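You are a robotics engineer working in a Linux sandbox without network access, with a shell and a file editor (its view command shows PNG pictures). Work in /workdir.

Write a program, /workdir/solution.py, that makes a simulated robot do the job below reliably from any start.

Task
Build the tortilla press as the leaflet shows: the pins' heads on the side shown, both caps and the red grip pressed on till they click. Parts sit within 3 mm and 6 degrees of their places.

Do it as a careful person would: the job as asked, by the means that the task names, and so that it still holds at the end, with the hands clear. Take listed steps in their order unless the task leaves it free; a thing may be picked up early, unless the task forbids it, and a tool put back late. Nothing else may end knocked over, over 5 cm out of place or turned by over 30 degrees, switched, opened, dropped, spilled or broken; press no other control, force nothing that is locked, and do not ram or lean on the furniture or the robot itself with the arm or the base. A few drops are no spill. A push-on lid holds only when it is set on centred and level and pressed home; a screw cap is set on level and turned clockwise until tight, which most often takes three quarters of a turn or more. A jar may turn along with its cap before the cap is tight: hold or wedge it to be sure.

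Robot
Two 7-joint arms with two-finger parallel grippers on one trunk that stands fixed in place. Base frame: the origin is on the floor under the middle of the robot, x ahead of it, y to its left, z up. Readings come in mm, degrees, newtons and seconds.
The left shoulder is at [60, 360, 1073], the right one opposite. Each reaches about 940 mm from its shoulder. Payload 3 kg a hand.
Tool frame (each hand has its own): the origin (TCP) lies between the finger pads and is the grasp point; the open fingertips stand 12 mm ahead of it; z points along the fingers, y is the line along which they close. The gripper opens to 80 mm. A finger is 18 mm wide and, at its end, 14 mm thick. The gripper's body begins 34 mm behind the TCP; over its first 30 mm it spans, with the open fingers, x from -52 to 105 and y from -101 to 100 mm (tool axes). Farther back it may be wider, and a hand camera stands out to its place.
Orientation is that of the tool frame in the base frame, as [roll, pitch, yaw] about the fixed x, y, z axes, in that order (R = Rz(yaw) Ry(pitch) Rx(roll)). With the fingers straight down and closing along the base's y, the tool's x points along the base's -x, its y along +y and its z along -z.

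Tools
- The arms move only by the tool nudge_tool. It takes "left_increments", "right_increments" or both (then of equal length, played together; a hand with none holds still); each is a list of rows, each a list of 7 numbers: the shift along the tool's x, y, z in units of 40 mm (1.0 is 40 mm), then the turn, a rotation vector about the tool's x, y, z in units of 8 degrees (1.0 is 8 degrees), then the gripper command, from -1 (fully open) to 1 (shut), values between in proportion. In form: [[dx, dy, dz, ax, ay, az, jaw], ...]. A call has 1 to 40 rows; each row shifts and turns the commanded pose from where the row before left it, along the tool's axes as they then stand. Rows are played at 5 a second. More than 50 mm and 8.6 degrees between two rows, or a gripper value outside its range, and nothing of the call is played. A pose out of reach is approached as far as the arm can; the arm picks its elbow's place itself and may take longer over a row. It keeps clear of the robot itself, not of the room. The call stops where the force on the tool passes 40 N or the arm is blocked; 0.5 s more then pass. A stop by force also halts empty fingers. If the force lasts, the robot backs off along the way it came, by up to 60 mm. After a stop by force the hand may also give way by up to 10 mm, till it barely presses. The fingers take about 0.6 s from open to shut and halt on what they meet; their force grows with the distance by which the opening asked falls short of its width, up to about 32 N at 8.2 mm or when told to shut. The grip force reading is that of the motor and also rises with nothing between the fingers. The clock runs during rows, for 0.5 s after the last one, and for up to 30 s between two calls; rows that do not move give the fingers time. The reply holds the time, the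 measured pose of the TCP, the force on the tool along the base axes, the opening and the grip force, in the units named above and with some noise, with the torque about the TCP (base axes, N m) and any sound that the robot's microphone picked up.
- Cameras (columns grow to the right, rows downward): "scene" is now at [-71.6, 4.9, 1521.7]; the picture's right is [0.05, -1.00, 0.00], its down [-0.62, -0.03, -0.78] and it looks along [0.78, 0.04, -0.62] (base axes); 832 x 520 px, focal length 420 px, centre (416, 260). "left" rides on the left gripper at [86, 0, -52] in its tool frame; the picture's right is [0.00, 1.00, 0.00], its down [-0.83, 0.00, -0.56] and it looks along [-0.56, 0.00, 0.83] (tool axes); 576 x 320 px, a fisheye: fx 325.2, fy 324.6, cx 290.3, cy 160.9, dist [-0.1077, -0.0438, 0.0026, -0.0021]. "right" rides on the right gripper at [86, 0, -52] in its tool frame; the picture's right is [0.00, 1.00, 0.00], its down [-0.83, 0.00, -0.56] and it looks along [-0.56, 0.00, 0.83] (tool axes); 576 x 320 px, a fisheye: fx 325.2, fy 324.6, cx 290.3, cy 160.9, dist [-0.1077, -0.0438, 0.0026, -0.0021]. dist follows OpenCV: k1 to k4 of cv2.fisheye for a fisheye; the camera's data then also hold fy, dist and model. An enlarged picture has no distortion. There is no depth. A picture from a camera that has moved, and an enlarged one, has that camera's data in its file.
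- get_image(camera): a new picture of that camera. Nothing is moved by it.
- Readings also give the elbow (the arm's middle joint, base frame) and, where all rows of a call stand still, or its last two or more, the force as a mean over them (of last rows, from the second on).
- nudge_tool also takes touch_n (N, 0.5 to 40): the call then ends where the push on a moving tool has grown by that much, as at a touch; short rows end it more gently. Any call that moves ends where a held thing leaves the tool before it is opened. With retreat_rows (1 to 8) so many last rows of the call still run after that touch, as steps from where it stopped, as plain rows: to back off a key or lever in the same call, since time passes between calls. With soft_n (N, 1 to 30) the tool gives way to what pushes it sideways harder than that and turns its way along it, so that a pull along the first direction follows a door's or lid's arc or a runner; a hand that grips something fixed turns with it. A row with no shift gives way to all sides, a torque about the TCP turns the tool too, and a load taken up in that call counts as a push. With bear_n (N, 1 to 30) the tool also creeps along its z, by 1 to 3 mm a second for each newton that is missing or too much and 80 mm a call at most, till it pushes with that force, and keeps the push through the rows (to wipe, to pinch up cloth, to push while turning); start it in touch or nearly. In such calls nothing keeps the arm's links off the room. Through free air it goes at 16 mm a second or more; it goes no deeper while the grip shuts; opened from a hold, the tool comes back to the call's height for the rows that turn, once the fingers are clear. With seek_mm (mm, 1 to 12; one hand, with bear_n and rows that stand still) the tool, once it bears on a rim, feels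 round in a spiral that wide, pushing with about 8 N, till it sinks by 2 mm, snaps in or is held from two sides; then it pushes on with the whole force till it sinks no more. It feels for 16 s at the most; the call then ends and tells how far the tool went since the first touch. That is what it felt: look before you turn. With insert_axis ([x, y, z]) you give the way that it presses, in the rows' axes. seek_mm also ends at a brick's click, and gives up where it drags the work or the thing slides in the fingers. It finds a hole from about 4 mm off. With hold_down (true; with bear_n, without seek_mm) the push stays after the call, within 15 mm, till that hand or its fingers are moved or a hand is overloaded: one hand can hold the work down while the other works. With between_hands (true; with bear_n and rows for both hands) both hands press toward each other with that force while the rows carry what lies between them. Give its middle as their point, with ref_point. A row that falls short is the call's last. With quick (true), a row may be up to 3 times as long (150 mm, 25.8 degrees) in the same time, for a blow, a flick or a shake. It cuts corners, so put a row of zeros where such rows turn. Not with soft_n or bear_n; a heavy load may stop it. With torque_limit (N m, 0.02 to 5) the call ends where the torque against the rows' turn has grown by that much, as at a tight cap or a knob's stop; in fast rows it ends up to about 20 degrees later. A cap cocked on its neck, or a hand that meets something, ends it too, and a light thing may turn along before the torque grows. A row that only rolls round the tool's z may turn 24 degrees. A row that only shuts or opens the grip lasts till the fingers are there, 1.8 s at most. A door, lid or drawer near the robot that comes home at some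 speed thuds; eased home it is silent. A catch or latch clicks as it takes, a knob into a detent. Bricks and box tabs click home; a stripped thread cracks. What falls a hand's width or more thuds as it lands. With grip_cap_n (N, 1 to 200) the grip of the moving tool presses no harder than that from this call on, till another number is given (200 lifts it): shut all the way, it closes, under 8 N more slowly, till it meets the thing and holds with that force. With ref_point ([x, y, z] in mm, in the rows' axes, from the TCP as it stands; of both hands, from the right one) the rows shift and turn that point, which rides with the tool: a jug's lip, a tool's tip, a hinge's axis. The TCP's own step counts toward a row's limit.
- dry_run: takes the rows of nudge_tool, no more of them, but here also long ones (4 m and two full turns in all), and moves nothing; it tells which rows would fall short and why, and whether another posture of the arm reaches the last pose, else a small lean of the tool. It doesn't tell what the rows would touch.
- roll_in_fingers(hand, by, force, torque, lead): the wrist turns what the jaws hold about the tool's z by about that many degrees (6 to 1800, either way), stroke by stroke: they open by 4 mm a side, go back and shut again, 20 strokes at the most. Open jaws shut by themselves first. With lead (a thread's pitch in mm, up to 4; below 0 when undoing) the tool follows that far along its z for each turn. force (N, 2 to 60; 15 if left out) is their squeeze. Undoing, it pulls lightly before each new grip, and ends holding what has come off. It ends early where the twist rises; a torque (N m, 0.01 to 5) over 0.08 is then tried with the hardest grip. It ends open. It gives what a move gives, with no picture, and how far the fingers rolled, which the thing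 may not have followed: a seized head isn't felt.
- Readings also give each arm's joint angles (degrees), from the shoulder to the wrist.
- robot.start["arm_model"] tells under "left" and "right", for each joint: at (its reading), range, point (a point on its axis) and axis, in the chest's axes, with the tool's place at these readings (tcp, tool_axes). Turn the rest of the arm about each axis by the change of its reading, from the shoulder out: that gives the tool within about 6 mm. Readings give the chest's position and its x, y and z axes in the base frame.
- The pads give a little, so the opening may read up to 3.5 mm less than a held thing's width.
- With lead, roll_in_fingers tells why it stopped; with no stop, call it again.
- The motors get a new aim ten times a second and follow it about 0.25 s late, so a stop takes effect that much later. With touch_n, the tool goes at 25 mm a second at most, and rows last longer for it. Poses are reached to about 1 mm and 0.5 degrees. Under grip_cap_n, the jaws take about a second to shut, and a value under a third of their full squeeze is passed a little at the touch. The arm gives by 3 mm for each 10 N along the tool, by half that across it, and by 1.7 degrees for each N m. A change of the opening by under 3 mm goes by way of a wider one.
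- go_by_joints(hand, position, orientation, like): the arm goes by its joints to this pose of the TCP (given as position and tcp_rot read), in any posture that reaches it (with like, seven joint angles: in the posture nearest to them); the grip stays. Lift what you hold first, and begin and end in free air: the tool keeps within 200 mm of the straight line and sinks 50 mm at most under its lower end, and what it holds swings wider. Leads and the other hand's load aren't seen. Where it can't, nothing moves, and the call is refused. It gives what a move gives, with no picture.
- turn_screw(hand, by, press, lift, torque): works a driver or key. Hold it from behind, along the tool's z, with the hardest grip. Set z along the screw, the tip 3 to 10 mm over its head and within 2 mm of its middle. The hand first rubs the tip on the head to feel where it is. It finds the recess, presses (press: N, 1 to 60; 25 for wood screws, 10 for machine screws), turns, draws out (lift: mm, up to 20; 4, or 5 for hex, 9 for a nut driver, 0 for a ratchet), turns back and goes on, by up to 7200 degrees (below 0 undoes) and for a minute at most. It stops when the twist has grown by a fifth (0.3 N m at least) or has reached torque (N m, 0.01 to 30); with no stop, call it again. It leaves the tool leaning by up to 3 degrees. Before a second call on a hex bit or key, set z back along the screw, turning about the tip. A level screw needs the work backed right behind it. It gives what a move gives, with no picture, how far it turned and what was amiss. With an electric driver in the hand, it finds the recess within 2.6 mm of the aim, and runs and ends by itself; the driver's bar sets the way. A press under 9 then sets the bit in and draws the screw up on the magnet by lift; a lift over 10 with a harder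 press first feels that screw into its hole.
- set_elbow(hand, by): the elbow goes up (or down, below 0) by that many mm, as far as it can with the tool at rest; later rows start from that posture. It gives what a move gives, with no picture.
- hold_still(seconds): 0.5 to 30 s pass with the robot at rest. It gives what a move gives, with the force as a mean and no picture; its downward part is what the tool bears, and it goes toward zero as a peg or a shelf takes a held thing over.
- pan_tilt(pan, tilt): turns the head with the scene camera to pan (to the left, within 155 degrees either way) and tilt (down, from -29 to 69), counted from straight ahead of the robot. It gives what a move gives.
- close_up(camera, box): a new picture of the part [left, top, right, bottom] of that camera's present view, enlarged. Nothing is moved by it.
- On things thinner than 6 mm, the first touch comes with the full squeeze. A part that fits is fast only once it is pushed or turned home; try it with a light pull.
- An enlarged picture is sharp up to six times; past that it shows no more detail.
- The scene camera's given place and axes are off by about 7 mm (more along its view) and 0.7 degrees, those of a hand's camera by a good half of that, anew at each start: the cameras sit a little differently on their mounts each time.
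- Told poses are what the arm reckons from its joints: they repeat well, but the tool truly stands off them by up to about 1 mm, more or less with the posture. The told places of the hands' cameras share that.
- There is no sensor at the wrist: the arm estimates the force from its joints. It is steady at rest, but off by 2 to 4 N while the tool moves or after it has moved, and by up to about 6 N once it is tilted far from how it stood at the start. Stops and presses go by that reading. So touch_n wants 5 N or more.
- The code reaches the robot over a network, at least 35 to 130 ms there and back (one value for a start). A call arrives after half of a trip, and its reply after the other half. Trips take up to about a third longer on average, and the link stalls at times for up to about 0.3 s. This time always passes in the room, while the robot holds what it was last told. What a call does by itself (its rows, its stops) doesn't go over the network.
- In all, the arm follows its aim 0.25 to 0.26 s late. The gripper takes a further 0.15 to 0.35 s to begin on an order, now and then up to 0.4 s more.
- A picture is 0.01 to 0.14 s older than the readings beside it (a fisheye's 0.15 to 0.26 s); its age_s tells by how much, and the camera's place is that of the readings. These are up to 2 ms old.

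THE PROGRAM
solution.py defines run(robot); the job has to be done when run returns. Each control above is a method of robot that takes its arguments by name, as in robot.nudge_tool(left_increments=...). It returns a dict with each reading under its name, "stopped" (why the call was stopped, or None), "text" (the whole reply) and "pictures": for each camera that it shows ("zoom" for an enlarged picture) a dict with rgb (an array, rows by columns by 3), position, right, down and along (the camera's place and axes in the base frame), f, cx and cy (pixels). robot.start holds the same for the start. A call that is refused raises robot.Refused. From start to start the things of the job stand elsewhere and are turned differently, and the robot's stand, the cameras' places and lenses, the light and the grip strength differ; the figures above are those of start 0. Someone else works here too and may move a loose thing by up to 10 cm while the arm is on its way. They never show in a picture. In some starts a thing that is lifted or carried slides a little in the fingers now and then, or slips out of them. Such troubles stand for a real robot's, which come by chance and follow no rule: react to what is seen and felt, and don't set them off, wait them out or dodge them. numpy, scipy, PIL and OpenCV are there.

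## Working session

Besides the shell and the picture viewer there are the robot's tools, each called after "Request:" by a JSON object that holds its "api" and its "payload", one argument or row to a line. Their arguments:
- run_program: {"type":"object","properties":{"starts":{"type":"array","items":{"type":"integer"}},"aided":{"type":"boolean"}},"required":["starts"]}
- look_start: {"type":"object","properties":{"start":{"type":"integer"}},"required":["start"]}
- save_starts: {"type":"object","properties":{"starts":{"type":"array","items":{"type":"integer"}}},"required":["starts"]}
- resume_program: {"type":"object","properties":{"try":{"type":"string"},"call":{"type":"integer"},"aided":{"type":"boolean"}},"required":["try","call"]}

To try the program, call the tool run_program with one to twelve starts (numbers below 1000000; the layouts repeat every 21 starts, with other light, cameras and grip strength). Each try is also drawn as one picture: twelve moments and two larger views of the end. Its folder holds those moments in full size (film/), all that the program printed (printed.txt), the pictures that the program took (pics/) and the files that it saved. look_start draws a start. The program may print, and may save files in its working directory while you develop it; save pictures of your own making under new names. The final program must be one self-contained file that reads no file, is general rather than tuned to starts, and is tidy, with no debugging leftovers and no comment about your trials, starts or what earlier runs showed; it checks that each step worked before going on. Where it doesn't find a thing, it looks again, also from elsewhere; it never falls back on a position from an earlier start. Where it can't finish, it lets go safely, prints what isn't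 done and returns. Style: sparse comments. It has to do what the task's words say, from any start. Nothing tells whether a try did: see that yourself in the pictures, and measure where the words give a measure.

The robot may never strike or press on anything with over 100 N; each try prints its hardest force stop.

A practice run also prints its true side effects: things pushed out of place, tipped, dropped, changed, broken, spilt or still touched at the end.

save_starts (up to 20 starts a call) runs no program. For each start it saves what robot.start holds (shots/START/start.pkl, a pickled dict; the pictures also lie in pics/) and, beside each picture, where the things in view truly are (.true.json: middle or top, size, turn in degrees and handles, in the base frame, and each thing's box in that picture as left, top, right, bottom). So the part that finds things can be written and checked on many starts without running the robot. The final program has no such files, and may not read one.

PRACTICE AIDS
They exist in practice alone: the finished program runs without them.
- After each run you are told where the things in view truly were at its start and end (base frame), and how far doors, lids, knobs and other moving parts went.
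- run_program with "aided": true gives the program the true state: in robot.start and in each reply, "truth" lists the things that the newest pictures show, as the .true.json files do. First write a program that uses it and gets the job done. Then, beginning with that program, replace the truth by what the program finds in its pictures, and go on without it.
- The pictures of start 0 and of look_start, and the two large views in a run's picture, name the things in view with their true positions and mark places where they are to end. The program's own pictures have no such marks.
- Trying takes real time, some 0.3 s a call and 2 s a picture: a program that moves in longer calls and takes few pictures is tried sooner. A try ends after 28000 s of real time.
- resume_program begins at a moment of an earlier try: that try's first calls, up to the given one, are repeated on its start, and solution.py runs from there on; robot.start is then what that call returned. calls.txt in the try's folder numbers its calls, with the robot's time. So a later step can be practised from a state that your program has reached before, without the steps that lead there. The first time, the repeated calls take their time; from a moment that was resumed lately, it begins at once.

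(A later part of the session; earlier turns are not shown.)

View /workdir/pics/a.png

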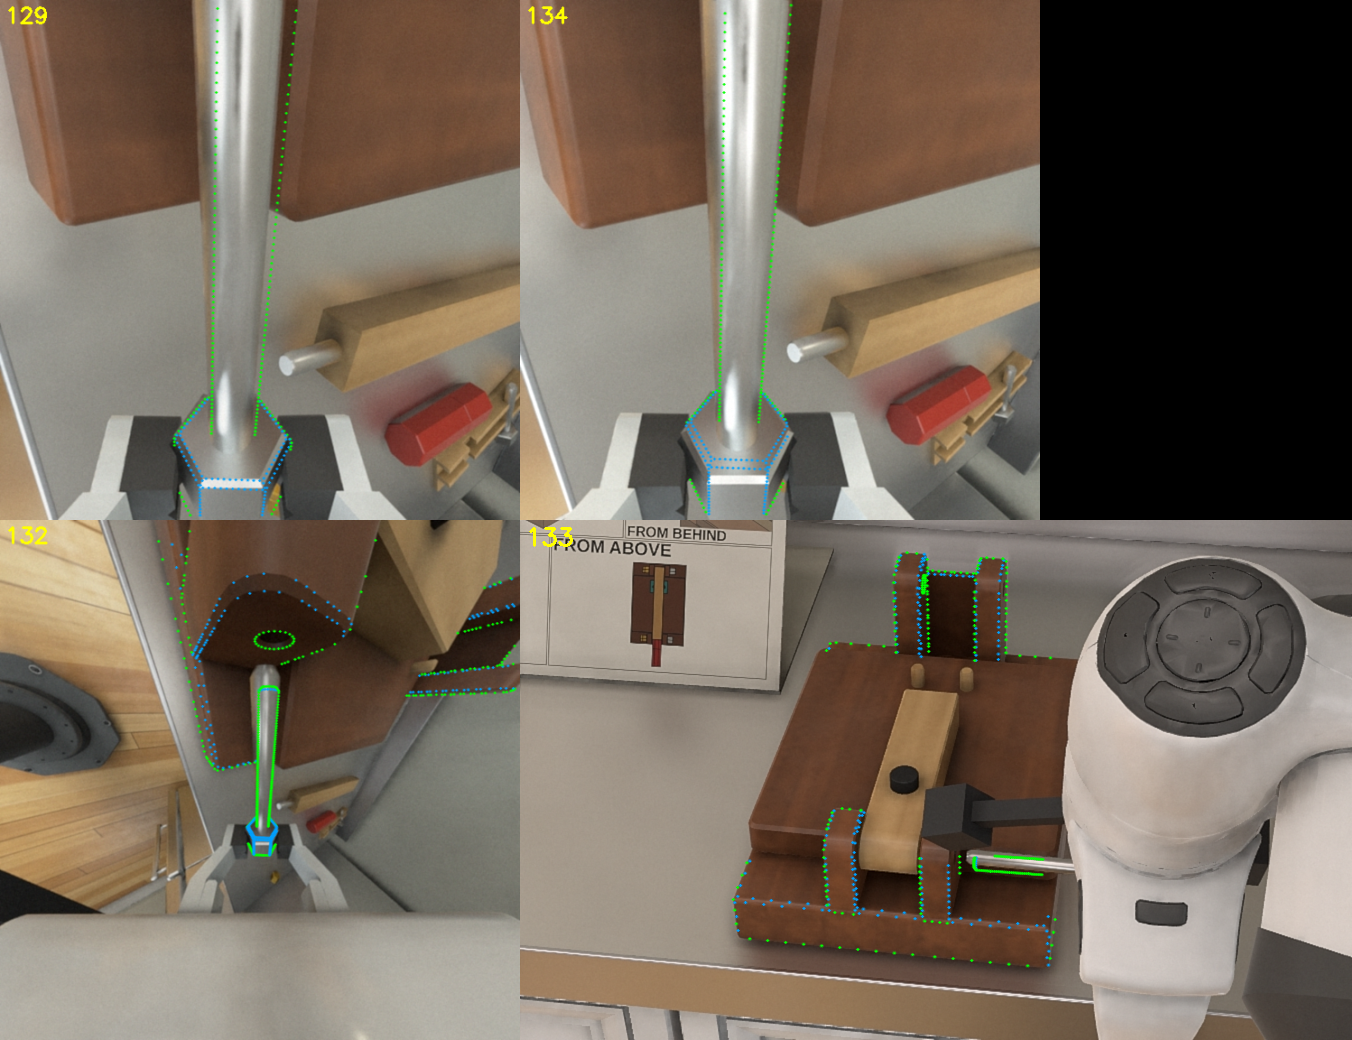

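```bash
cd /workdir && ls && wc -l src/*.py && cat dev.cfg && cat fk.sh && cat build.py
```

```text
a1.py
a2.py
a3.py
a4.py
build.py
cache
cal.py
ck.py
d1.py
dbg.py
dev.cfg
dev.py
e1.py
e2.py
e3.py
ed.py
fake.py
fk.sh
h1.py
ik1.py
ik2.py
ik3.py
k1.py
lg.sh
lib0.py
m1.pkl
m1.py
m2.pkl
m2.py
m3.pkl
m3.py
meas.py
mont.py
pics
prof.py
runs
shots
sol_keep.py
solution.py
src
src_v1
src_v2
src_v3
src_v4
src_v5
src_v6
start0
sv.py
t1.py
t2.py
t3.py
t4.py
tile.py
vf.py
w1.py
   298 src/a_shapes.py
   206 src/b_vision.py
   183 src/c_room.py
   276 src/d_arm.py
   416 src/e_plan.py
   643 src/f_job.py
  2022 total


#!/bin/bash
(python3 fake.py $1 0 1 2 3 4 5 6 7 8 9 > /tmp/fa.txt 2>&1 & python3 fake.py $1 10 11 12 13 14 15 16 17 18 19 > /tmp/fb.txt 2>&1; wait; cat /tmp/fa.txt /tmp/fb.txt | cut -c1-${2:-220} | awk '{k=$4; c[k]++; if ($1!="BAD" || c[k]%4==1) print}')
import glob,sys
s=''.join(open(f).read() for f in sorted(glob.glob('/workdir/src/[a-h]_*.py')))
for extra in sys.argv[1:]: s+='\n\n'+open(extra).read()
open('/workdir/solution.py','w').write(s)
compile(s,'solution.py','exec')
```

```bash
cd /workdir && cat src/f_job.py | head -520
```

```text
# ---------------------------------------------------------------- looking at parts and moving them about

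class Worker:
    def __init__(self, robot):
        self.body, self.room = Body(robot), Room()
        self.plan, self.base = Planner(self.room), self.room.base
        self.left, self.right = self.body.arms
        self.ready = False

    def travel(self, arm, goal, then=None):
        first, joints, rest = self.plan.way(arm, goal, 22 if arm.load else 36, goal if then is None else then)
        if first:
            self.body.follow(arm, first)
        if joints is not None and not self.body.swing_elbow(arm, joints):
            if any(self.plan.link_gap(arm, posture) < 4 for posture in arm.track(arm.joints, rest)):
                raise Setback(f'the {arm.side} elbow has no room')
        self.body.follow(arm, rest or [goal])
        self.check_load(arm)

    def check_load(self, arm):
        if arm.load and arm.opening < 0.7 * arm.width - 2:
            thing, arm.load = arm.load, None
            thing.carrier = thing.local = None
            raise Setback(f'the {thing.kind} has slipped out of the hand')

    def park(self, arm):
        goal = PARKING[arm.sign]
        if apart(arm.pose, goal)[0] > 20:
            self.travel(arm, goal)
        joints = arm.posture(goal)
        if norm(arm.elbow(joints) - arm.elbow(arm.joints)) > 90:
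            self.body.swing_elbow(arm, joints)

    def first_look(self, attempt):
        body, room = self.body, self.room
        for thing in room.things:
            thing.local = None
        for arm in body.arms:
            arm.asked = 80
        body.play({arm: arm.leg(arm.pose, PARKING[arm.sign], 36) for arm in body.arms}, 1)
        pan, tilt = HEAD_POSES[attempt % len(HEAD_POSES)]
        body.call('pan_tilt', pan=pan, tilt=tilt)
        for arm in body.arms:
            body.calibrate(arm)
        shot = body.panorama(750)
        room.find_counter(shot)
        for thing in (room.leaflet, self.base):
            if not room.find(shot, thing, 10):
                raise Setback(f'the {thing.kind} is not in view')
        seen = self.base.pose
        self.base.pose = level(*seen[:2, 3], room.top, yaw_of(seen))
        self.locate(self.base, slack=3)
        room.top = self.base.pose[2, 3]
        body.scene_error = room.register(shot, seen)
        shot.pose = shot.pose @ body.scene_error
        room.find_counter(shot)
        room.find(shot, room.leaflet, 2)
        room.survey(shot)
        self.ready = True

    def overview(self):
        for arm in self.body.arms:
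            self.park(arm)
        self.room.survey(self.body.panorama(self.room.front + 230))

    def look_about(self, kind):
        """Looks along the counter with the hands' cameras for a part that the head does not see."""
        room = self.room
        thing = next(t for t in room.things if t.kind == kind and t.local is None)
        for y in np.arange(room.right + 110, 750, 190):
            arm, middle = self.left if y > 50 else self.right, np.array([room.front + 170, y, room.top])
            if (goal := self.plan.viewpoint(arm, middle, 340)) is not None:
                self.park(self.body.other(arm))
                arm.asked = 80
                self.travel(arm, goal)
                if room.find(self.body.shoot(arm, middle + grid([-190, 190], [-170, 170], [0])), thing, 1, True):
                    return thing
        raise Setback(f'no {kind} is to be seen')

    def inspect(self, arm, thing, reach, slack=0.7):
        """Finds a loose thing near where it was, with the camera of a hand."""
        T = thing.pose
        shot = self.body.shoot(arm, apply(T, thing.shape.corners + np.sign(thing.shape.corners) * reach))
        guesses = [T, T @ frame(R=rot(Z * 180))] if thing.kind in ('cap', 'grip') and reach > 8 else [T]
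        T, merit = max((self.room.match(shot, thing, g, reach, reach, slack) for g in guesses), key=lambda m: m[1])
        if merit < 0.65 and reach > 8 and len(stances(thing.kind)) > 1:
            spot = level(*T[:2, 3], self.room.floor_at(*T[:2, 3]))
            others = (self.room.match(shot, thing, spot @ stance, reach, 180, slack) for stance in stances(thing.kind))
            T, merit = max([(T, merit), *others], key=lambda m: m[1] + 0.08 * (m[0] is T))
        if merit < 0.5:
            self.room.misses.append((thing.kind, thing.pose[:3, 3]))
            raise Setback(f'the {thing.kind} is not where it was')
        if thing.shape.radius > 100:
            ends = apply(T, thing.shape.centre + np.outer([-0.85, 0.85], X * thing.shape.hi[0]))
            details = [self.body.shoot(arm, cube(end, 36), 260) for end in ends if arm.sees(end)]
            T = self.room.settle([shot] + details, thing, T, 1.5, slack)[0]
        thing.pose = T
        if thing in self.room.on_rest():
            self.room.rest.pose = self.room.rest_under(thing)
        return shot

    def locate(self, thing, reach=25, slack=0.7, arm=None):
        """Takes a hand's camera to a loose thing to find it more exactly."""
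        arm = arm or (self.left if thing.pose[1, 3] > 0 else self.right)
        self.park(self.body.other(arm))
        goal = self.plan.viewpoint(arm, apply(thing.pose, thing.shape.centre) - (18, 0, 10), 260)
        if goal is None:
            raise Setback(f'the {thing.kind} is out of reach')
        arm.asked = 80
        self.travel(arm, goal)
        return self.inspect(arm, thing, reach, slack)

    def refit(self, shot, thing, sigmas, reach=2.5):
        """Adjusts the pose of a thing of the press in a picture that may show only a part of it."""
        T, support = fit([shot], thing.shape, thing.pose, sigmas, reach, self.base.pose[:3, :3],
                         cover=self.room.cover(thing))
        if support > 0.5:
            thing.pose = T
        return support > 0.5

    def way_out(self, thing):
        """The shift that frees a part: along its seat if it is in one, else up."""
        local = inv(self.base.pose) @ thing.pose
        for seat, (home, way, distance) in SEATS.items():
            offset = (home - local)[:3, 3]
            if seat.endswith(thing.kind) and norm(np.cross(offset, way)) < 5 and -5 < offset @ way < distance - 6:
                return self.base.pose[:3, :3] @ way * (offset @ way - distance)
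        return np.zeros(3)

    def seize(self, arm, thing, usable):
        """Closes a hand on a thing and gives the grasp; None if a closer look leaves no usable one."""
        body = self.body
        self.park(body.other(arm))
        arm.asked = 80
        grasp = self.plan.grasp(arm, thing, usable)
        for share, reach in ((1, 14), (0.4, 5)):
            if grasp:
                self.travel(arm, self.plan.within_reach(arm, backed(grasp.tool, grasp.back * share)), grasp.tool)
                before = thing.pose
                self.inspect(arm, thing, reach)
                same = max(apart(before, thing.pose)) < 2.5 and Grasp(thing.pose @ inv(grasp.held), thing, grasp.width)
                grasp = self.plan.grasp(arm, thing, usable) or same
        if not grasp:
            return None
        body.set_jaws(arm, grasp.opening)
        if apart(arm.pose, backed(grasp.tool, 26))[0] > 8:
            self.travel(arm, backed(grasp.tool, 26), grasp.tool)
        body.trim(arm, backed(grasp.tool, 26), 0.9)
        if body.feel(arm, grasp.tool, 8, 3):
            raise Setback(f'the fingers met something on their way to the {thing.kind}')
        body.trim(arm, grasp.tool, 0.9)
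        body.shut(arm)
        if not grasp.width - 6 < arm.opening < grasp.width + 2.5:
            raise Setback(f'the fingers did not close on the {thing.kind}')
        return grasp

    def take(self, arm, thing, usable):
        if grasp := self.seize(arm, thing, usable):
            thing.attach(arm)
            thing.local = shifted(thing.local, -Y * apply(thing.local, inv(grasp.held)[:3, 3])[1])
            arm.load, arm.width = thing, grasp.width
        return bool(grasp)

    def pick(self, arm, thing, usable):
        if taken := self.take(arm, thing, usable):
            self.lift(arm)
        return taken

    def lift(self, arm):
        out = self.way_out(arm.load)
        self.body.go(arm, shifted(arm.pose, out if out.any() else Z * 22), 6)
        self.check_load(arm)

    def let_go(self, arm, carrier=None, back=60):
        if thing := arm.load:
            thing.attach(carrier)
        arm.load = None
        self.body.set_jaws(arm, min(80, arm.opening + 12))
        self.body.go(arm, self.plan.within_reach(arm, backed(arm.pose, back)), 10)

    def put_down(self, arm, wanted=None):
        """Lays the held part in the place that is wanted, or else as near as can be."""
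        thing = arm.load
        self.look_in_hand(arm, [self.body.shoot(arm, apply(thing.pose, thing.shape.corners * 1.3))])
        places = [] if wanted is None else [wanted]
        places += itertools.islice(self.plan.places(thing, [*places, arm.pose][0][:3, 3], arm), 300)
        neat = ((self.plan.setting_down(arm, thing, thing.local, arm.width, place), place) for place in places)
        anyhow = ((self.plan.dropping(arm, place), None) for place in places[::8])
        tool, place = next((way for way in itertools.chain(neat, anyhow) if way[0] is not None), (None, None))
        if tool is None:
            raise Setback(f'there is no place to put the {thing.kind} down')
        self.travel(arm, shifted(tool, Z * 16))
        self.body.feel(arm, shifted(tool, -Z * 1.5), 6, 1.2)
        self.check_load(arm)
        self.let_go(arm, back=40)
        thing.pose = place
        if place is None:
            raise Setback(f'the {thing.kind} could not be put down level')

    def free_hands(self):
        """Puts down what the hands hold and takes them away from the counter."""
        for arm in sorted(self.body.arms, key=lambda a: a.load is not None):
            with contextlib.suppress(Setback):
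                self.check_load(arm)
                if arm.load:
                    self.lift(arm)
                    self.put_down(arm)
            with contextlib.suppress(Setback):
                if arm.load:
                    self.body.feel(arm, shifted(arm.pose, Z * (self.room.top + 12 - arm.pose[2, 3])), 6, 2)
                if arm.load or arm.pose[2, 3] < self.room.top + 160:
                    self.let_go(arm)
            with contextlib.suppress(Setback):
                self.park(arm)

    def look_in_hand(self, arm, shots):
        """Finds how the part lies between the fingers; it may have slid or swung in them."""
        thing, axes, middle = arm.load, arm.pose[:3, :3], arm.pose[:3, 3]
        shape, cover = thing.shape, self.room.cover(thing)
        rolls = [thing.pose @ frame(R=rot(X * shape.period * k / 3)) for k in (0, 1, -1)] if shape.period else [thing.pose]
        guesses = [turned(T, axes[:, 1] * a, middle) for T in rolls for a in spread(16, 1.5 if shape.radius > 100 else 4)]
        slides = grid(spread(9, 1.3), [0], spread(9, 1.3)) @ axes.T
        starts = [thing.pose] + [T for _, T in search(shots[0], shape, guesses, slides, 1.3, cover, 2)]
        play = (2, 0.4, 1.5, 1.5 if shape.period else 0.02, 1, 0.4)

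        def best_fit(poses, bonus):
            found = [fit(shots, shape, T, play, 2, axes, pivot=middle, cover=cover) for T in poses]
            return max(found, key=lambda f: f[1] + bonus * (f is found[0]))

        T, support = best_fit(starts, 0.1)
        if support < 0.8 and shape.period:
            # The bright stripe along a shiny part can pass for its edge.
            T, support = best_fit([turned(T, axes[:, 1] * a, apply(arm.pose, Z * 5)) for a in (0, -3.5, 3.5, -7, 7)], 0.05)
        if support > 0.45:
            thing.pose = T
        return support > 0.45

    def slide_base(self, yaw, wanted_y):
        """Drags the base to the front of the counter and turns it to a yaw; tells whether there was a way."""
        body, base = self.body, self.base
        for _ in range(6):
            paths = list(itertools.islice(self.plan.slides(yaw, np.clip(base.pose[1, 3], wanted_y, wanted_y + 35)), 3))
            if paths and apart(paths[0][-1], base.pose)[0] < 18 and abs(wrap(yaw - yaw_of(base.pose))) < 7:
                break
            drags = [(self.plan.drag(body.arms, path), len(path)) for path in paths]
            if not any(drag[3] for drag, _ in drags):
                return False
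            arm, hold, opening, path = next((drag for drag, whole in drags if len(drag[3]) > min(whole - 1, 12)),
                                            max((drag for drag, _ in drags), key=lambda drag: len(drag[3])))
            self.park(body.other(arm))
            arm.asked = 80
            self.travel(arm, backed(base.pose @ hold, 75), base.pose @ hold)
            self.inspect(arm, base, 10)
            body.trim(arm, backed(base.pose @ hold, 50), 1)
            if body.feel(arm, base.pose @ hold, 8):
                raise Setback('the fingers met something on their way to the base')
            body.shut(arm, opening)
            if arm.opening < 26:
                raise Setback('the fingers did not close on the base')
            # The hand takes a part of the weight, so that the base slides without jerks.
            stopped = body.play({arm: [shifted(T @ hold, Z * (2.5 if opening else 5)) for T in path] + [path[-1] @ hold]}, 2)
            T = arm.pose @ inv(hold)
            base.pose = level(*T[:2, 3], base.pose[2, 3], yaw_of(T))
            self.let_go(arm)
            if stopped and 'left the tool' not in stopped:
                raise Setback('the base met something')
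            self.locate(base, arm=arm)
        return True


# ---------------------------------------------------------------- the job

class Builder(Worker):
    def __init__(self, robot):
        super().__init__(robot)
        self.fitted, self.rest_drawn = {}, False

    def fetch(self, arms, seat):
        """Gets a part for a seat into one of these hands."""
        kind = seat.split()[-1]
        parts = [t for t in self.room.known(*self.fitted.values()) if t.kind == kind] or [self.look_about(kind)]
        parts.sort(key=lambda t: not self.way_out(t).any())
        remedies = [lambda: self.locate(parts[0])] + [lambda: self.draw_out(options), lambda: self.make_room(parts[0])] * 2
        for _ in range(9):
            options = [(arm, thing, self.plan.good_for(arm, thing, seat)) for thing in parts for arm in arms]
            for option in options:
                if self.plan.grasp(*option) and self.pick(*option):
                    return option[0]
            if not self.bring_nearer(options):
                if not remedies:
                    break
                remedies.pop(0)()
        raise Setback(f'there is no way to bring the {kind} to its place')

    def bring_nearer(self, options):
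        """Moves a part to where a hand gets a usable grasp on it; tells whether there was a way to try."""
        for giver, (taker, thing, usable) in itertools.product((self.right, self.left), options):
            if (place := self.plan.relay(giver, taker, thing, usable)) is not None:
                if self.pick(giver, thing, lambda g: self.plan.setting_down(giver, thing, g.held, g.width, place) is not None):
                    self.put_down(giver, place)
                return True
        return False

    def make_room(self, thing):
        """Draws the rest nearer for a pin that is too far, or slides the base away from a part that is too near it."""
        (_, y, z), yaw = thing.pose[:3, 3], yaw_of(self.base.pose)
        if thing in self.room.on_rest() and not self.rest_drawn:
            self.draw_rest(self.right)
        elif abs(y - self.base.pose[1, 3]) < 185 and z < self.room.top + 32:
            if self.slide_base(yaw - wrap(yaw, 180), y + (200 if y < self.base.pose[1, 3] else -235)):
                self.review()

    def draw_out(self, options):
        """Draws a part that is boxed in into the open, with the shut fingers pressed on its top."""
        body, plan, thing = self.body, self.plan, options[0][1]

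        def fetchable():
            return any(plan.grasp(*option) or any(plan.relay(giver, *option) is not None for giver in body.arms)
                       for option in options if option[1] is thing)

        for arm, hold, shift in plan.tugs(body.arms, thing, fetchable):
            self.park(body.other(arm))
            arm.asked = 80
            self.travel(arm, backed(thing.pose @ hold, 70), thing.pose @ hold)
            self.inspect(arm, thing, 14)
            body.set_jaws(arm, 0)
            top = frame((thing.pose @ hold)[:3, 3], arm.pose[:3, :3])
            body.trim(arm, shifted(top, Z * 12), 1)
            body.feel(arm, shifted(top, -Z * 4), 5, 1)
            body.play({arm: arm.leg(arm.pose, shifted(arm.pose, shift), 4)}, bear_n=6)
            body.go(arm, backed(arm.pose, 50))
            thing.pose = shifted(thing.pose, shift)
            self.locate(thing, arm=arm)
            break

    def draw_rest(self, arm):
        """The rest is no part of the press, so it is moved once only, and by less than 5 cm."""
        rest, pins = self.room.rest, self.room.on_rest()
        if self.seize(arm, rest, bool):
            self.rest_drawn, start = True, arm.pose
            self.body.feel(arm, shifted(start, unit((arm.hubs[0] - rest.pose[:3, 3]) * [1, 1, 0]) * 41), 12, 4)
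            for thing in (rest, *pins):
                thing.pose = shifted(thing.pose, (arm.pose - start)[:3, 3] * [1, 1, 0])
            self.let_go(arm)

    def footing(self, seat):
        """The pose of the base as the part that this seat is on has it."""
        if seat not in UNDER:
            return self.base.pose
        T = self.fitted[UNDER[seat]].pose
        flips = [np.eye(3)] + FLIPS.get(UNDER[seat], [])
        return max((T @ frame(R=flip) @ inv(SEATS[UNDER[seat]][0]) for flip in flips), key=lambda T: T[2, 2])

    def sight(self, arm, seat):
        """Measures the held part against the press, from the hand and from the head."""
        thing, base = arm.load, self.base
        home = base.pose @ SEATS[seat][0]
        around = np.vstack([apply(thing.pose, thing.shape.corners), cube(home[:3, 3], 60)])
        near = self.body.shoot(arm, around)
        seen = thing.kind != 'plate' and self.refit(near, base, BASE_PLAY)
        if seat in UNDER:
            self.refit(near, self.fitted[UNDER[seat]], (0.7, 1.5, 0.3, 0.1, 0.1, 0.8))
        far = self.body.shoot_scene(np.vstack([around, apply(base.pose, base.shape.corners)]))
        T, support = fit([far], base.shape, base.pose, (3, 3, 0.3, 0.1, 0.1, 0.2), 3, far.pose[:3, :3],
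                         cover=self.room.cover(base))
        shots = [near] if near.f > 450 else [self.body.shoot(arm, apply(thing.pose, thing.shape.corners * 1.3), 300), near]
        if support > 0.5 and apart(T, base.pose)[0] < 7:
            far.pose = base.pose @ inv(T) @ far.pose
            shots.append(far)
        elif not seen:
            raise Setback('the base is not where it was')
        if not self.look_in_hand(arm, shots):
            raise Setback(f'the {thing.kind} is not seen in the hand')

    def aim(self, arm, seat):
        """The pose of the hand when the part that it holds is home."""
        tool = self.plan.seating(arm, arm.load, arm.load.local, arm.width, seat, self.footing(seat))
        if tool is None:
            raise Setback(f'the {arm.load.kind} is held badly')
        return shifted(tool, self.base.pose[:3, 0] * AIM_OFF.get(seat, 0))

    def line_up(self, arm, seat):
        """Brings the held part in line with its seat; gives the hand's pose at home and the way in."""
        _, way, distance = SEATS[seat]
        for look in range(5):
            self.check_load(arm)
            tool, inward = self.aim(arm, seat), self.footing(seat)[:3, :3] @ way
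            staged = shifted(tool, -inward * (distance + (0 if look else 8)))
            error = (staged - arm.pose)[:3, 3]
            settled = look and norm(np.cross(error, inward)) < 1.5 and apart(staged, arm.pose)[1] < 1
            if look == 0:
                self.travel(arm, staged, tool)
            else:
                self.body.trim(arm, staged)
            if settled or look == 4:
                return tool, inward
            self.sight(arm, seat)

    def slide_in(self, arm, seat, depth, enough):
        """Slides the held part to a depth from home; where it catches, it is drawn back and tried a little aside."""
        for offset in ((0, 0), (0, 0), (0, 1.4), (0, -1.4), (1.3, 0), (-1.3, 0), (0, 2.8), (0, -2.8)):
            tool, inward = self.line_up(arm, seat)
            start = arm.pose
            tool = shifted(tool, offset[0] * tool[:3, 1] + offset[1] * np.cross(inward, tool[:3, 1]))
            if any(offset):
                self.body.trim(arm, shifted(tool, -inward * SEATS[seat][2]))
            self.body.feel(arm, shifted(tool, inward * depth), 8, 1.5)
            self.check_load(arm)
            if (arm.pose - tool)[:3, 3] @ inward > enough:
                return tool, inward
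            self.body.go(arm, start, 5)
        if seat == 'high pin':
            self.fitted.pop('lever').attach(None)
        raise Setback(f'the {seat} does not go in')

    def press(self, arm, seat, helper=None):
        """Pushes the held part on, against the other hand if there is one, till it clicks."""
        body, clicks = self.body, self.body.clicks
        tool, inward = self.slide_in(arm, seat, -3, -5.5)
        idle, post = arm.force, helper and helper.pose
        if body.clicks == clicks:
            body.feel(arm, shifted(tool, inward), 7, 0.5)
        for _ in range(24):
            self.check_load(arm)
            beyond, push = (arm.pose - tool)[:3, 3] @ inward, (idle - arm.force) @ inward
            if body.clicks > clicks or beyond > 6 or push > 25:
                break
            steps = {arm: [shifted(arm.pose, inward * 0.7)]}
            if helper:
                steps[helper] = [shifted(helper.pose, -inward * np.clip((helper.pose - post)[:3, 3] @ inward, 0, 1))]
            if body.play(steps):
                break
        eased = np.clip((idle - arm.force) @ inward * 0.15, 0, 3)
        body.play({hand: [shifted(hand.pose, inward * eased * side)] for hand, side in ((arm, -1), (helper, 1)) if hand})
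        if body.clicks <= clicks:
            raise Setback(f'the {seat} did not click')

    def straighten(self, arm, seat):
        """Brings the plate or the lever into line with the base, by the held part that is on it."""
        home, under, hinge = SEATS[seat][0], self.fitted[UNDER[seat]], HINGES[UNDER[seat]]
        ways, play = (X + Y, 1.3) if seat == 'block' else (Y, 0)

        def offset():
            return (inv(self.base.pose) @ arm.load.pose - home)[:3, 3] * ways

        before, height = offset(), arm.pose[2, 3] + 0.6
        for goal in (-unit(before) * play, 0) if norm(before) > 0.7 else ():
            for _ in range(3):
                miss = self.base.pose[:3, :3] @ (goal - offset())
                if norm(miss) < 0.4 or self.body.feel(arm, shifted(arm.pose, miss + Z * (height - arm.pose[2, 3])), 8, 0.7):
                    break
        under.local = turned(under.local, Z * np.degrees((offset() - before)[1] / (home[0, 3] - hinge[0])), hinge)

    def correct(self, seat):
        """Takes hold of the block or the grip again while it is seen to sit too far aside."""
        thing = self.fitted[seat]

        def usable(grasp):
            return abs(grasp.tool[:3, 1] @ self.base.pose[:3, 1]) > 0.9

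        for _ in range(2):
            aside = norm(self.error(thing, seat)[0] * (X + Y if seat == 'block' else Y))
            arm = aside > 1.9 and next((a for a in self.body.arms if self.plan.grasp(a, thing, usable)), None)
            if not arm or not self.take(arm, thing, usable):
                break
            self.straighten(arm, seat)
            self.leave(arm, seat)

    def butt_lever(self, arm):
        """Brings the lever's hole in line with the posts' by touching the stop behind them."""
        along, aimed = self.base.pose[:3, 0], shifted(arm.pose, -self.base.pose[:3, 0] * AIM_OFF['lever'])
        touched = self.body.feel(arm, shifted(aimed, along * 6 + Z * 0.5), 6, 0.6)
        self.body.go(arm, shifted(arm.pose, -along * 1.8) if touched else aimed)
        arm.load.pose = shifted(arm.load.pose, along * (SEATS['lever'][0] - inv(self.base.pose) @ arm.load.pose)[0, 3])

    def measure(self, shot, thing, seat):
        """Finds a part on the press; tells whether it is seen in its seat. A pin may stand out, a hinged part swing."""
        shape, (home, way, _), believed = thing.shape, SEATS[seat], thing.local
        guesses, shifts = [believed, frame(home[:3, 3], believed[:3, :3])], np.zeros((1, 3))
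        if shape.period:
            guesses = [T @ frame(R=rot(X * shape.period * k / 3)) for T in guesses for k in range(3)]
            shifts = np.outer(np.arange(-30 if thing.kind == 'pin' else -6, 7, 1.2), self.base.pose[:3, :3] @ way)
        elif seat in HINGES:
            guesses = [turned(believed, Z * a, HINGES[seat]) for a in spread(6, 0.3)]
        thing.pose = search(shot, shape, [self.base.pose @ T for T in guesses], shifts, 1.2, self.room.cover(thing), 1)[0][1]
        spin = 10 * abs(way) if shape.period else np.zeros(3)
        seen = self.refit(shot, thing, (2, 3, 0.5, *(1.5 + spin)), 3)
        offset, angle = self.error(thing, seat, apply(inv(home), HINGES[seat]) if seat in HINGES else None)
        if not seen or norm(np.cross(offset, way) if thing.kind == 'pin' else offset) > 4 or angle > 5:
            thing.local = believed
            return False
        if not shape.period:
            upright = turned(thing.local, swing(thing.local[:3, 2], np.sign(thing.local[2, 2]) * Z))
            thing.local = frame((believed[0, 3], upright[1, 3], home[2, 3]), upright[:3, :3])
        return True

    def error(self, thing, seat, point=None):
        """How a part's middle, or another point of it, lies from its place, and how far the part is turned."""
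        home, T = SEATS[seat][0], thing.local
        offset = apply(T - home, thing.shape.centre if point is None else point)
        if thing.shape.period:
            return offset, norm(swing(T[:3, 0], home[:3, 0]))
        return offset, min(apart(T @ frame(R=flip), home)[1] for flip in [np.eye(3)] + FLIPS.get(thing.kind, []))

    def leave(self, arm, seat):
        """Lets go of a part and looks whether it is in its seat, if need be also from higher up."""
        thing, clicks = arm.load, self.body.clicks
        self.let_go(arm, self.base, 130 if thing.shape.radius > 100 else 70)
        for look in range(2):
            if look:
                self.locate(self.base, arm=arm)
            pose, corners = thing.pose, thing.shape.corners
            shot = self.body.shoot(arm, apply(pose, corners * 1.2 + np.sign(corners) * 25))
            self.refit(shot, self.base, BASE_PLAY)
            thing.pose = pose
            if seen := self.measure(shot, thing, seat):
                break
        if self.body.clicks < clicks or not (seen or seat in PRESSED):
```

```bash
cd /workdir && sed -n 520,700p src/f_job.py; cat dev.py
```

```text
        if self.body.clicks < clicks or not (seen or seat in PRESSED):
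            self.fitted.pop(seat, None)
            thing.attach(None)
            raise Setback(f'the {seat} is not in its place')
        self.fitted[seat] = thing

    def bring_base_round(self, first):
        """The base is to stand in reach, with its low posts toward the robot and room for a hand beside the lever."""
        room, (x, y), yaw = self.room, self.base.pose[:2, 3], yaw_of(self.base.pose)
        if first or abs(x - room.front - BERTH) > 30 or abs(yaw) > 14 or not -140 < y < 215:
            beside = [t.pose[1, 3] + 192 for t in room.known() if t.kind in ('lever', 'grip') and t.carrier is None]
            if not self.slide_base(0, min(max([0, *beside]), 175)) and abs(yaw_of(self.base.pose)) > 25:
                raise Setback('there is no way to turn the base')

    def fit_plate(self):
        plate, yaw = self.room.plate, yaw_of(self.base.pose)
        if plate.local is not None and not self.plan.grasp(self.left, plate, self.plan.good_for(self.left, plate, 'plate')):
            self.slide_base(yaw - wrap(yaw, 180), self.base.pose[1, 3])
        self.fit_loose([self.left, self.right], 'plate')

    def fit_loose(self, arms, seat):
        arm = self.fetch(arms, seat)
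        self.slide_in(arm, seat, *((-2.5, -7) if arm.load.kind == 'pin' else (1.5, -2.5)))
        if seat in UNDER:
            self.straighten(arm, seat)
        if seat == 'lever':
            self.butt_lever(arm)
        self.leave(arm, seat)
        if seat == 'block':
            self.correct(seat)

    def back_pin(self, arm, seat):
        """Pushes a pin home with the shut fingers of a hand and keeps them there."""
        body, pin = self.body, self.fitted[seat]
        out = Y * (12 + max(0, -self.error(pin, seat)[0][1]))
        head = apply(SEATS[seat][0], X * -48.5)
        holds = [frame(head - R @ (-8, 0, 11), R) for R in (pointing(-90, 30, lean) for lean in (15, 25, 5, 35))]
        hold = next((h for h in holds if self.plan.fits(arm, self.base.pose @ shifted(h, -out), [0])), None)
        if hold is None:
            raise Setback('the head of the pin is out of reach')
        arm.asked = 80
        self.travel(arm, backed(self.base.pose @ shifted(hold, -out), 60))
        self.refit(body.shoot(arm, cube(apply(self.base.pose, head), 70)), self.base, (2, 2, 0.6, 0.1, 0.1, 0.5))
        body.set_jaws(arm, 0)
        before = self.base.pose @ shifted(hold, -out)
        body.trim(arm, backed(before, 25))
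        if body.feel(arm, before, 8, 2):
            raise Setback('the fingers met something on their way to the pin')
        body.feel(arm, self.base.pose @ shifted(hold, Y), 6, 0.7)
        if (inv(self.base.pose) @ arm.pose - hold)[1, 3] < -7:
            raise Setback('the pin does not go home')
        pin.local = shifted(pin.local, -Y * self.error(pin, seat)[0][1])

    def fit_cap(self, seat):
        arm, helper, across = self.fetch([self.left], seat), self.right, self.base.pose[:3, 1]
        self.travel(arm, shifted(self.aim(arm, seat), across * 50))
        self.back_pin(helper, seat.replace('cap', 'pin'))
        self.press(arm, seat, helper)
        self.body.go(helper, backed(shifted(helper.pose, -across * 8), 40), 6)
        self.park(helper)
        self.leave(arm, seat)

    def fit_grip(self):
        arm = self.fetch([self.right, self.left], 'grip')
        self.press(arm, 'grip')
        self.straighten(arm, 'grip')
        self.leave(arm, 'grip')
        self.correct('grip')

    def step(self, seat):
        if seat == 'plate':
            return self.fit_plate()
        self.bring_base_round(seat == 'low pin')
        if seat in UNDER:
            self.review()
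        if seat == 'grip':
            return self.fit_grip()
        if seat.endswith('cap'):
            return self.fit_cap(seat)
        self.fit_loose([self.left, self.right] if seat == 'block' else [self.right, self.left], seat)

    def review(self):
        """Looks over the press; a loose part that has left its seat counts as not fitted."""
        shot = self.locate(self.base)
        seen = [seat for seat, thing in self.fitted.items() if self.measure(shot, thing, seat)]
        last = next(reversed(self.fitted), 'grip')
        if last not in seen and last not in PRESSED:
            self.fitted.pop(last).attach(None)
            raise Setback(f'the {last} has left its place')
        return seen

    def build(self):
        setbacks = in_a_row = 0
        while len(self.fitted) < len(SEATS) and setbacks < 40 and in_a_row < 9:
            try:
                if not self.ready:
                    self.first_look(setbacks)
                elif in_a_row:
                    self.free_hands()
                    self.overview()
                    self.review()
                self.step(next(seat for seat in SEATS if seat not in self.fitted))
                in_a_row = 0
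            except Setback as setback:
                print(f'Setback: {setback}.')
                setbacks, in_a_row = setbacks + 1, in_a_row + 1
            self.plan.caution = np.clip(3 - in_a_row, 0, 2)
        self.finish()

    def finish(self):
        missing = [seat for seat in SEATS if seat not in self.fitted]
        if not missing:
            with contextlib.suppress(Setback):
                for seat in self.review():
                    offset, angle = self.error(self.fitted[seat], seat)
                    print(f'The {seat} is {norm(offset):.1f} mm and {angle:.1f} degrees from its place.')
        if self.ready:
            with contextlib.suppress(Setback):
                self.free_hands()
        print(f'Not fitted: {", ".join(missing)}.' if missing else 'The press is built.')


def run(robot):
    Builder(robot).build()
import os, pickle, time, traceback, re
np.set_printoptions(precision=1, suppress=True, linewidth=200)
DEV = dict(n=0, job=None, fits=[], truth={}, depth=0, t=0)
def say(*a): print(f"[{DEV['n']} {DEV['t']:.0f}s]", *a, flush=True)
def pp(T): return f"{T[:3,3]} r{turn_of(T)}"
_call = Body.call
def call(self, name, **k):
    DEV['n'] += 1
    before = [(a.joints, a.pose) for a in self.arms]
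    r = _call(self, name, **k)
    DEV['reply'] = r
    if name == 'nudge_tool': DEV.setdefault('moves', []).append((DEV['n'], before, k, [(a.joints, a.pose) for a in self.arms], r['stopped']))
    DEV['t'] = r.get('t', DEV['t'])
    if r.get('truth'):
        DEV['truth'] = r['truth']
        if name in ('close_up', 'get_image') and len(r['truth']) > 7: DEV['seen'] = dict(enumerate(r['truth']))
    extra = [l for l in r['text'].split('\n') if not re.match(r'(t|left_|right_|chest|head pan|stops so|left joints|right joints)', l) or re.match('th', l)]
    if name == 'nudge_tool':
        arms = [a for a in self.arms if a.side + '_increments' in k]
        o = {x: v for x, v in k.items() if 'increments' not in x}
        extra = [e for e in extra if not e.startswith('stopped in')]
        if (o and 'grip_cap_n' not in o) or extra or r['stopped'] or DEV.get('loud') or any(norm(a.force) > 8 for a in arms):
            say('  nudge', len(k[arms[0].side + '_increments']), o or '', *[f"{a.side[0]} {a.pose[:3,3]} F{a.force} w{a.opening:.1f}" for a in arms], (r['stopped'] or '')[:70], *extra)
    elif name not in ('close_up', 'get_image'): say('  ', name, *extra)
    return r
Body.call = call
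_init = Shot.__init__
def init(self, *a, **k):
    _init(self, *a, **k); self.n = DEV['n']
Shot.__init__ = init
_fit = fit
def name_of(shape): return next((k for k, v in SHAPES.items() if v is shape), 'fingers')
def overlay(shot, shape, T, cover):
    im = shot.rgb.copy(); p, n, w = shot.edges(shape, T, cover, 500)
    if len(p):
        for q, a in zip(shot.project(apply(T, p)), w): cv2.circle(im, tuple(np.round(q * 8).astype(int)), 6, (0, 255, 0) if a == 1 else (0, 160, 255), -1, cv2.LINE_AA, 3)
    return im
def fit(shots, shape, T, sigmas, reach, axes=np.eye(3), prior=None, pivot=None, cover=lambda T: ()):
    U, s = _fit(shots, shape, T, sigmas, reach, axes, prior, pivot, cover)
    if shots[0].size[0] < 1000:
        DEV['fits'].append(dict(shots=[dict(n=h.n, f=h.f, centre=h.centre, pose=h.pose, grey=h.grey, screen=[('hand' if a is HAND else 'knuckle' if a is KNUCKLE else name_of(a), a.lo, b) for a, b in h.screen]) for h in shots],
                                kind=name_of(shape), T=T, U=U, support=s, sigmas=sigmas, reach=reach, axes=axes, prior=prior, pivot=pivot, cover=[(name_of(a), b) for a, b in cover(U)]))
        if traceback.extract_stack()[-2].name != 'settle':
            say('  fit', traceback.extract_stack()[-2].name, name_of(shape), [h.n for h in shots], f'{s:.2f}', 'moved', (U - T)[:3, 3] @ axes, turn_of(U @ inv(T)) @ axes)
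    return U, s
def truth_of(thing):
    c = apply(thing.pose, thing.shape.centre)
    L = [t for t in DEV['truth'] if t['name'].split()[-1] == thing.kind]
    if not L: return ''
    t = min(L, key=lambda t: norm(np.array(t['centre']) - c)); return f"err {c - t['centre']} yaw {wrap(yaw_of(thing.pose) - t['yaw'], 90):.0f} tilt {t['tilt']}"
_match = Room.match
def match(self, shot, thing, *a, **k):
    T, m = _match(self, shot, thing, *a, **k)
    if shot.size[0] < 1000: say('  match', thing.kind, f'{m:.2f}', (T - a[0])[:3, 3], turn_of(T @ inv(a[0])))
    return T, m
Room.match = match
def traced(cls, name, after=None):
    f = getattr(cls, name)
    def g(self, *a, **k):
        say(name, *[getattr(x, 'side', getattr(x, 'kind', x)) for x in a if isinstance(x, (Arm, Thing, str, int, float))])
        r = f(self, *a, **k)
        if after: after(self, r, *a)
        return r
    setattr(cls, name, g)
def things(self, *a):
    say('   top', round(self.room.top, 1), 'front', self.room.front, 'right', self.room.right)
    for t in self.room.things: say('   ', t.kind, 'LOST' if t.local is None else f'{t.pose[:3,3]} {yaw_of(t.pose):.0f} {truth_of(t)}')
traced(Worker, 'first_look', things); traced(Worker, 'overview', things)
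traced(Worker, 'inspect', lambda s, r, arm, t, *a: say('   ->', t.pose[:3, 3], f'{yaw_of(t.pose):.1f}', truth_of(t)))
traced(Worker, 'pick', lambda s, r, arm, t, *a: say('   holds', t.kind, f'w {arm.opening}', t.local[:3, 3], 'joints', arm.joints))
traced(Builder, 'sight', lambda s, r, arm, seat: say('   in base', pp(inv(SEATS[seat][0]) @ inv(s.base.pose) @ arm.load.pose), truth_of(arm.load), '| base', truth_of(s.base)))
traced(Builder, 'measure', lambda s, r, shot, t, seat: say('   error', seat, r, *s.error(t, seat), truth_of(t), '| base', truth_of(s.base)))
for n in ('put_down', 'slide_base', 'locate', 'let_go', 'free_hands', 'look_about'): traced(Worker, n)
for n in ('make_room', 'draw_out', 'draw_rest', 'slide_in', 'back_pin', 'straighten', 'review', 'butt_lever', 'correct'): traced(Builder, n)
_press = Builder.press
def press(self, *a):
    say('press'); DEV['loud'] = 0; r = _press(self, *a); DEV['loud'] = 0; return r
Builder.press = press
_follow = Body.follow
def follow(self, arm, path):
    try: return _follow(self, arm, path)
    finally:
        q = arm.posture(path[-1])
        g = DEV['job'].plan.link_gap(arm, arm.joints) if DEV['job'].room.right else 99
        if q is None or norm(arm.elbow(q) - arm.elbow(arm.joints)) > 110 or g < 15: say('   DRIFT', arm.side, arm.joints, 'planned', q, f'gap {g:.0f}')
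Body.follow = follow
_sb = Setback.__init__
def sb(self, *a):
    _sb(self, *a); say('SETBACK', *a); DEV.setdefault('sb', []).append((DEV['n'], *a))
Setback.__init__ = sb
def snapshot(J):
    R = J.room; idx = lambda t: None if t is None else R.things.index(t)
    return dict(n=DEV['n'], start=DEV['start'], room=(R.top, R.front, R.right), scene=J.body.scene, scene_error=J.body.scene_error,
                things=[(t.local, getattr(t.carrier, 'side', 'base') if t.carrier else None) for t in R.things],
                arms=[(a.mount, a.asked, idx(a.load), a.width) for a in J.body.arms], fitted={k: idx(t) for k, t in J.fitted.items()})
def restore(J, S):
    R = J.room; R.top, R.front, R.right = S['room']; J.body.scene, J.body.scene_error = S['scene'], S['scene_error']
    for t, (l, c) in zip(R.things, S['things']): t.local, t.carrier = l, c and getattr(J, c)
    for a, (m, k, l, w) in zip(J.body.arms, S['arms']): a.mount, a.asked, a.load, a.width = m, k, None if l is None else R.things[l], w
    J.fitted = {k: R.things[i] for k, i in S['fitted'].items()}
_step = Builder.step
def step(self, seat):
    if seat == DEV.get('until'): raise KeyboardInterrupt
    say('STEP', seat, f'cpu {time.process_time():.0f}')
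    pickle.dump(snapshot(self), open(f"ck_{seat.replace(' ', '_')}_{DEV['n']}.pkl", 'wb'))
    return _step(self, seat)
Builder.step = step
def true_errors(J):
    out = []
    try:
        T = {}
        for t in DEV.get('seen', {}).values(): T.setdefault(t['name'].split()[-1], []).append(np.array(t['centre'], float))
        B = level(*T['base'][0][:2], 915, yaw_of(J.base.pose))
        for seat, thing in J.fitted.items():
            c = apply(SEATS[seat][0], thing.shape.centre)
            e = min((apply(inv(B), p) - c for p in T[thing.kind]), key=norm)
            out.append(f"{seat[0]}{seat.split()[-1][0]} {norm(e[:2]):.1f}")
    except Exception as e: out.append(repr(e))
    return ' '.join(out)
def run(robot):
    cfg = open('/workdir/dev.cfg').read().split('\n') if os.path.exists('/workdir/dev.cfg') else ['', '']
    DEV['until'] = cfg[1]
    if cfg[0] and 'arm_model' not in robot.start or cfg[0] and robot.start.get('t', 1) > 0:
        
        def when(p):
            n = p[:-4].split('_')[-1]
            return abs(float(next(l.split()[1] for l in open(os.path.dirname(p) + '/calls.txt') if l.split()[0] == n)) - robot.start['t'])
        S = pickle.load(open(min(cfg[0].split(), key=when), 'rb')); robot.start = S['start']; DEV['n'] = S['n']
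        J = Builder(robot); restore(J, S); J.ready = True; J.body.call('hold_still', seconds=0.5)
    else: J = Builder(robot)
    DEV['start'] = robot.start; DEV['job'] = J
    if os.path.exists('/workdir/hook.py'): globals()['J'] = J; exec(open('/workdir/hook.py').read(), globals())
    try: J.build()
    except KeyboardInterrupt: say('until')
    except Exception: print(traceback.format_exc()[-500:])
    pickle.dump(DEV['fits'], open('fits.pkl', 'wb')); pickle.dump((robot.start['arm_model'], DEV.get('moves')), open('moves.pkl', 'wb')); print(('.' * 199 + '\n') * 10); say('END', len(J.fitted), [f'{n} {s[:44]}' for n, s in DEV.get('sb', []) if 'left the tool' not in s], true_errors(J), f'cpu {time.process_time():.0f}')
```

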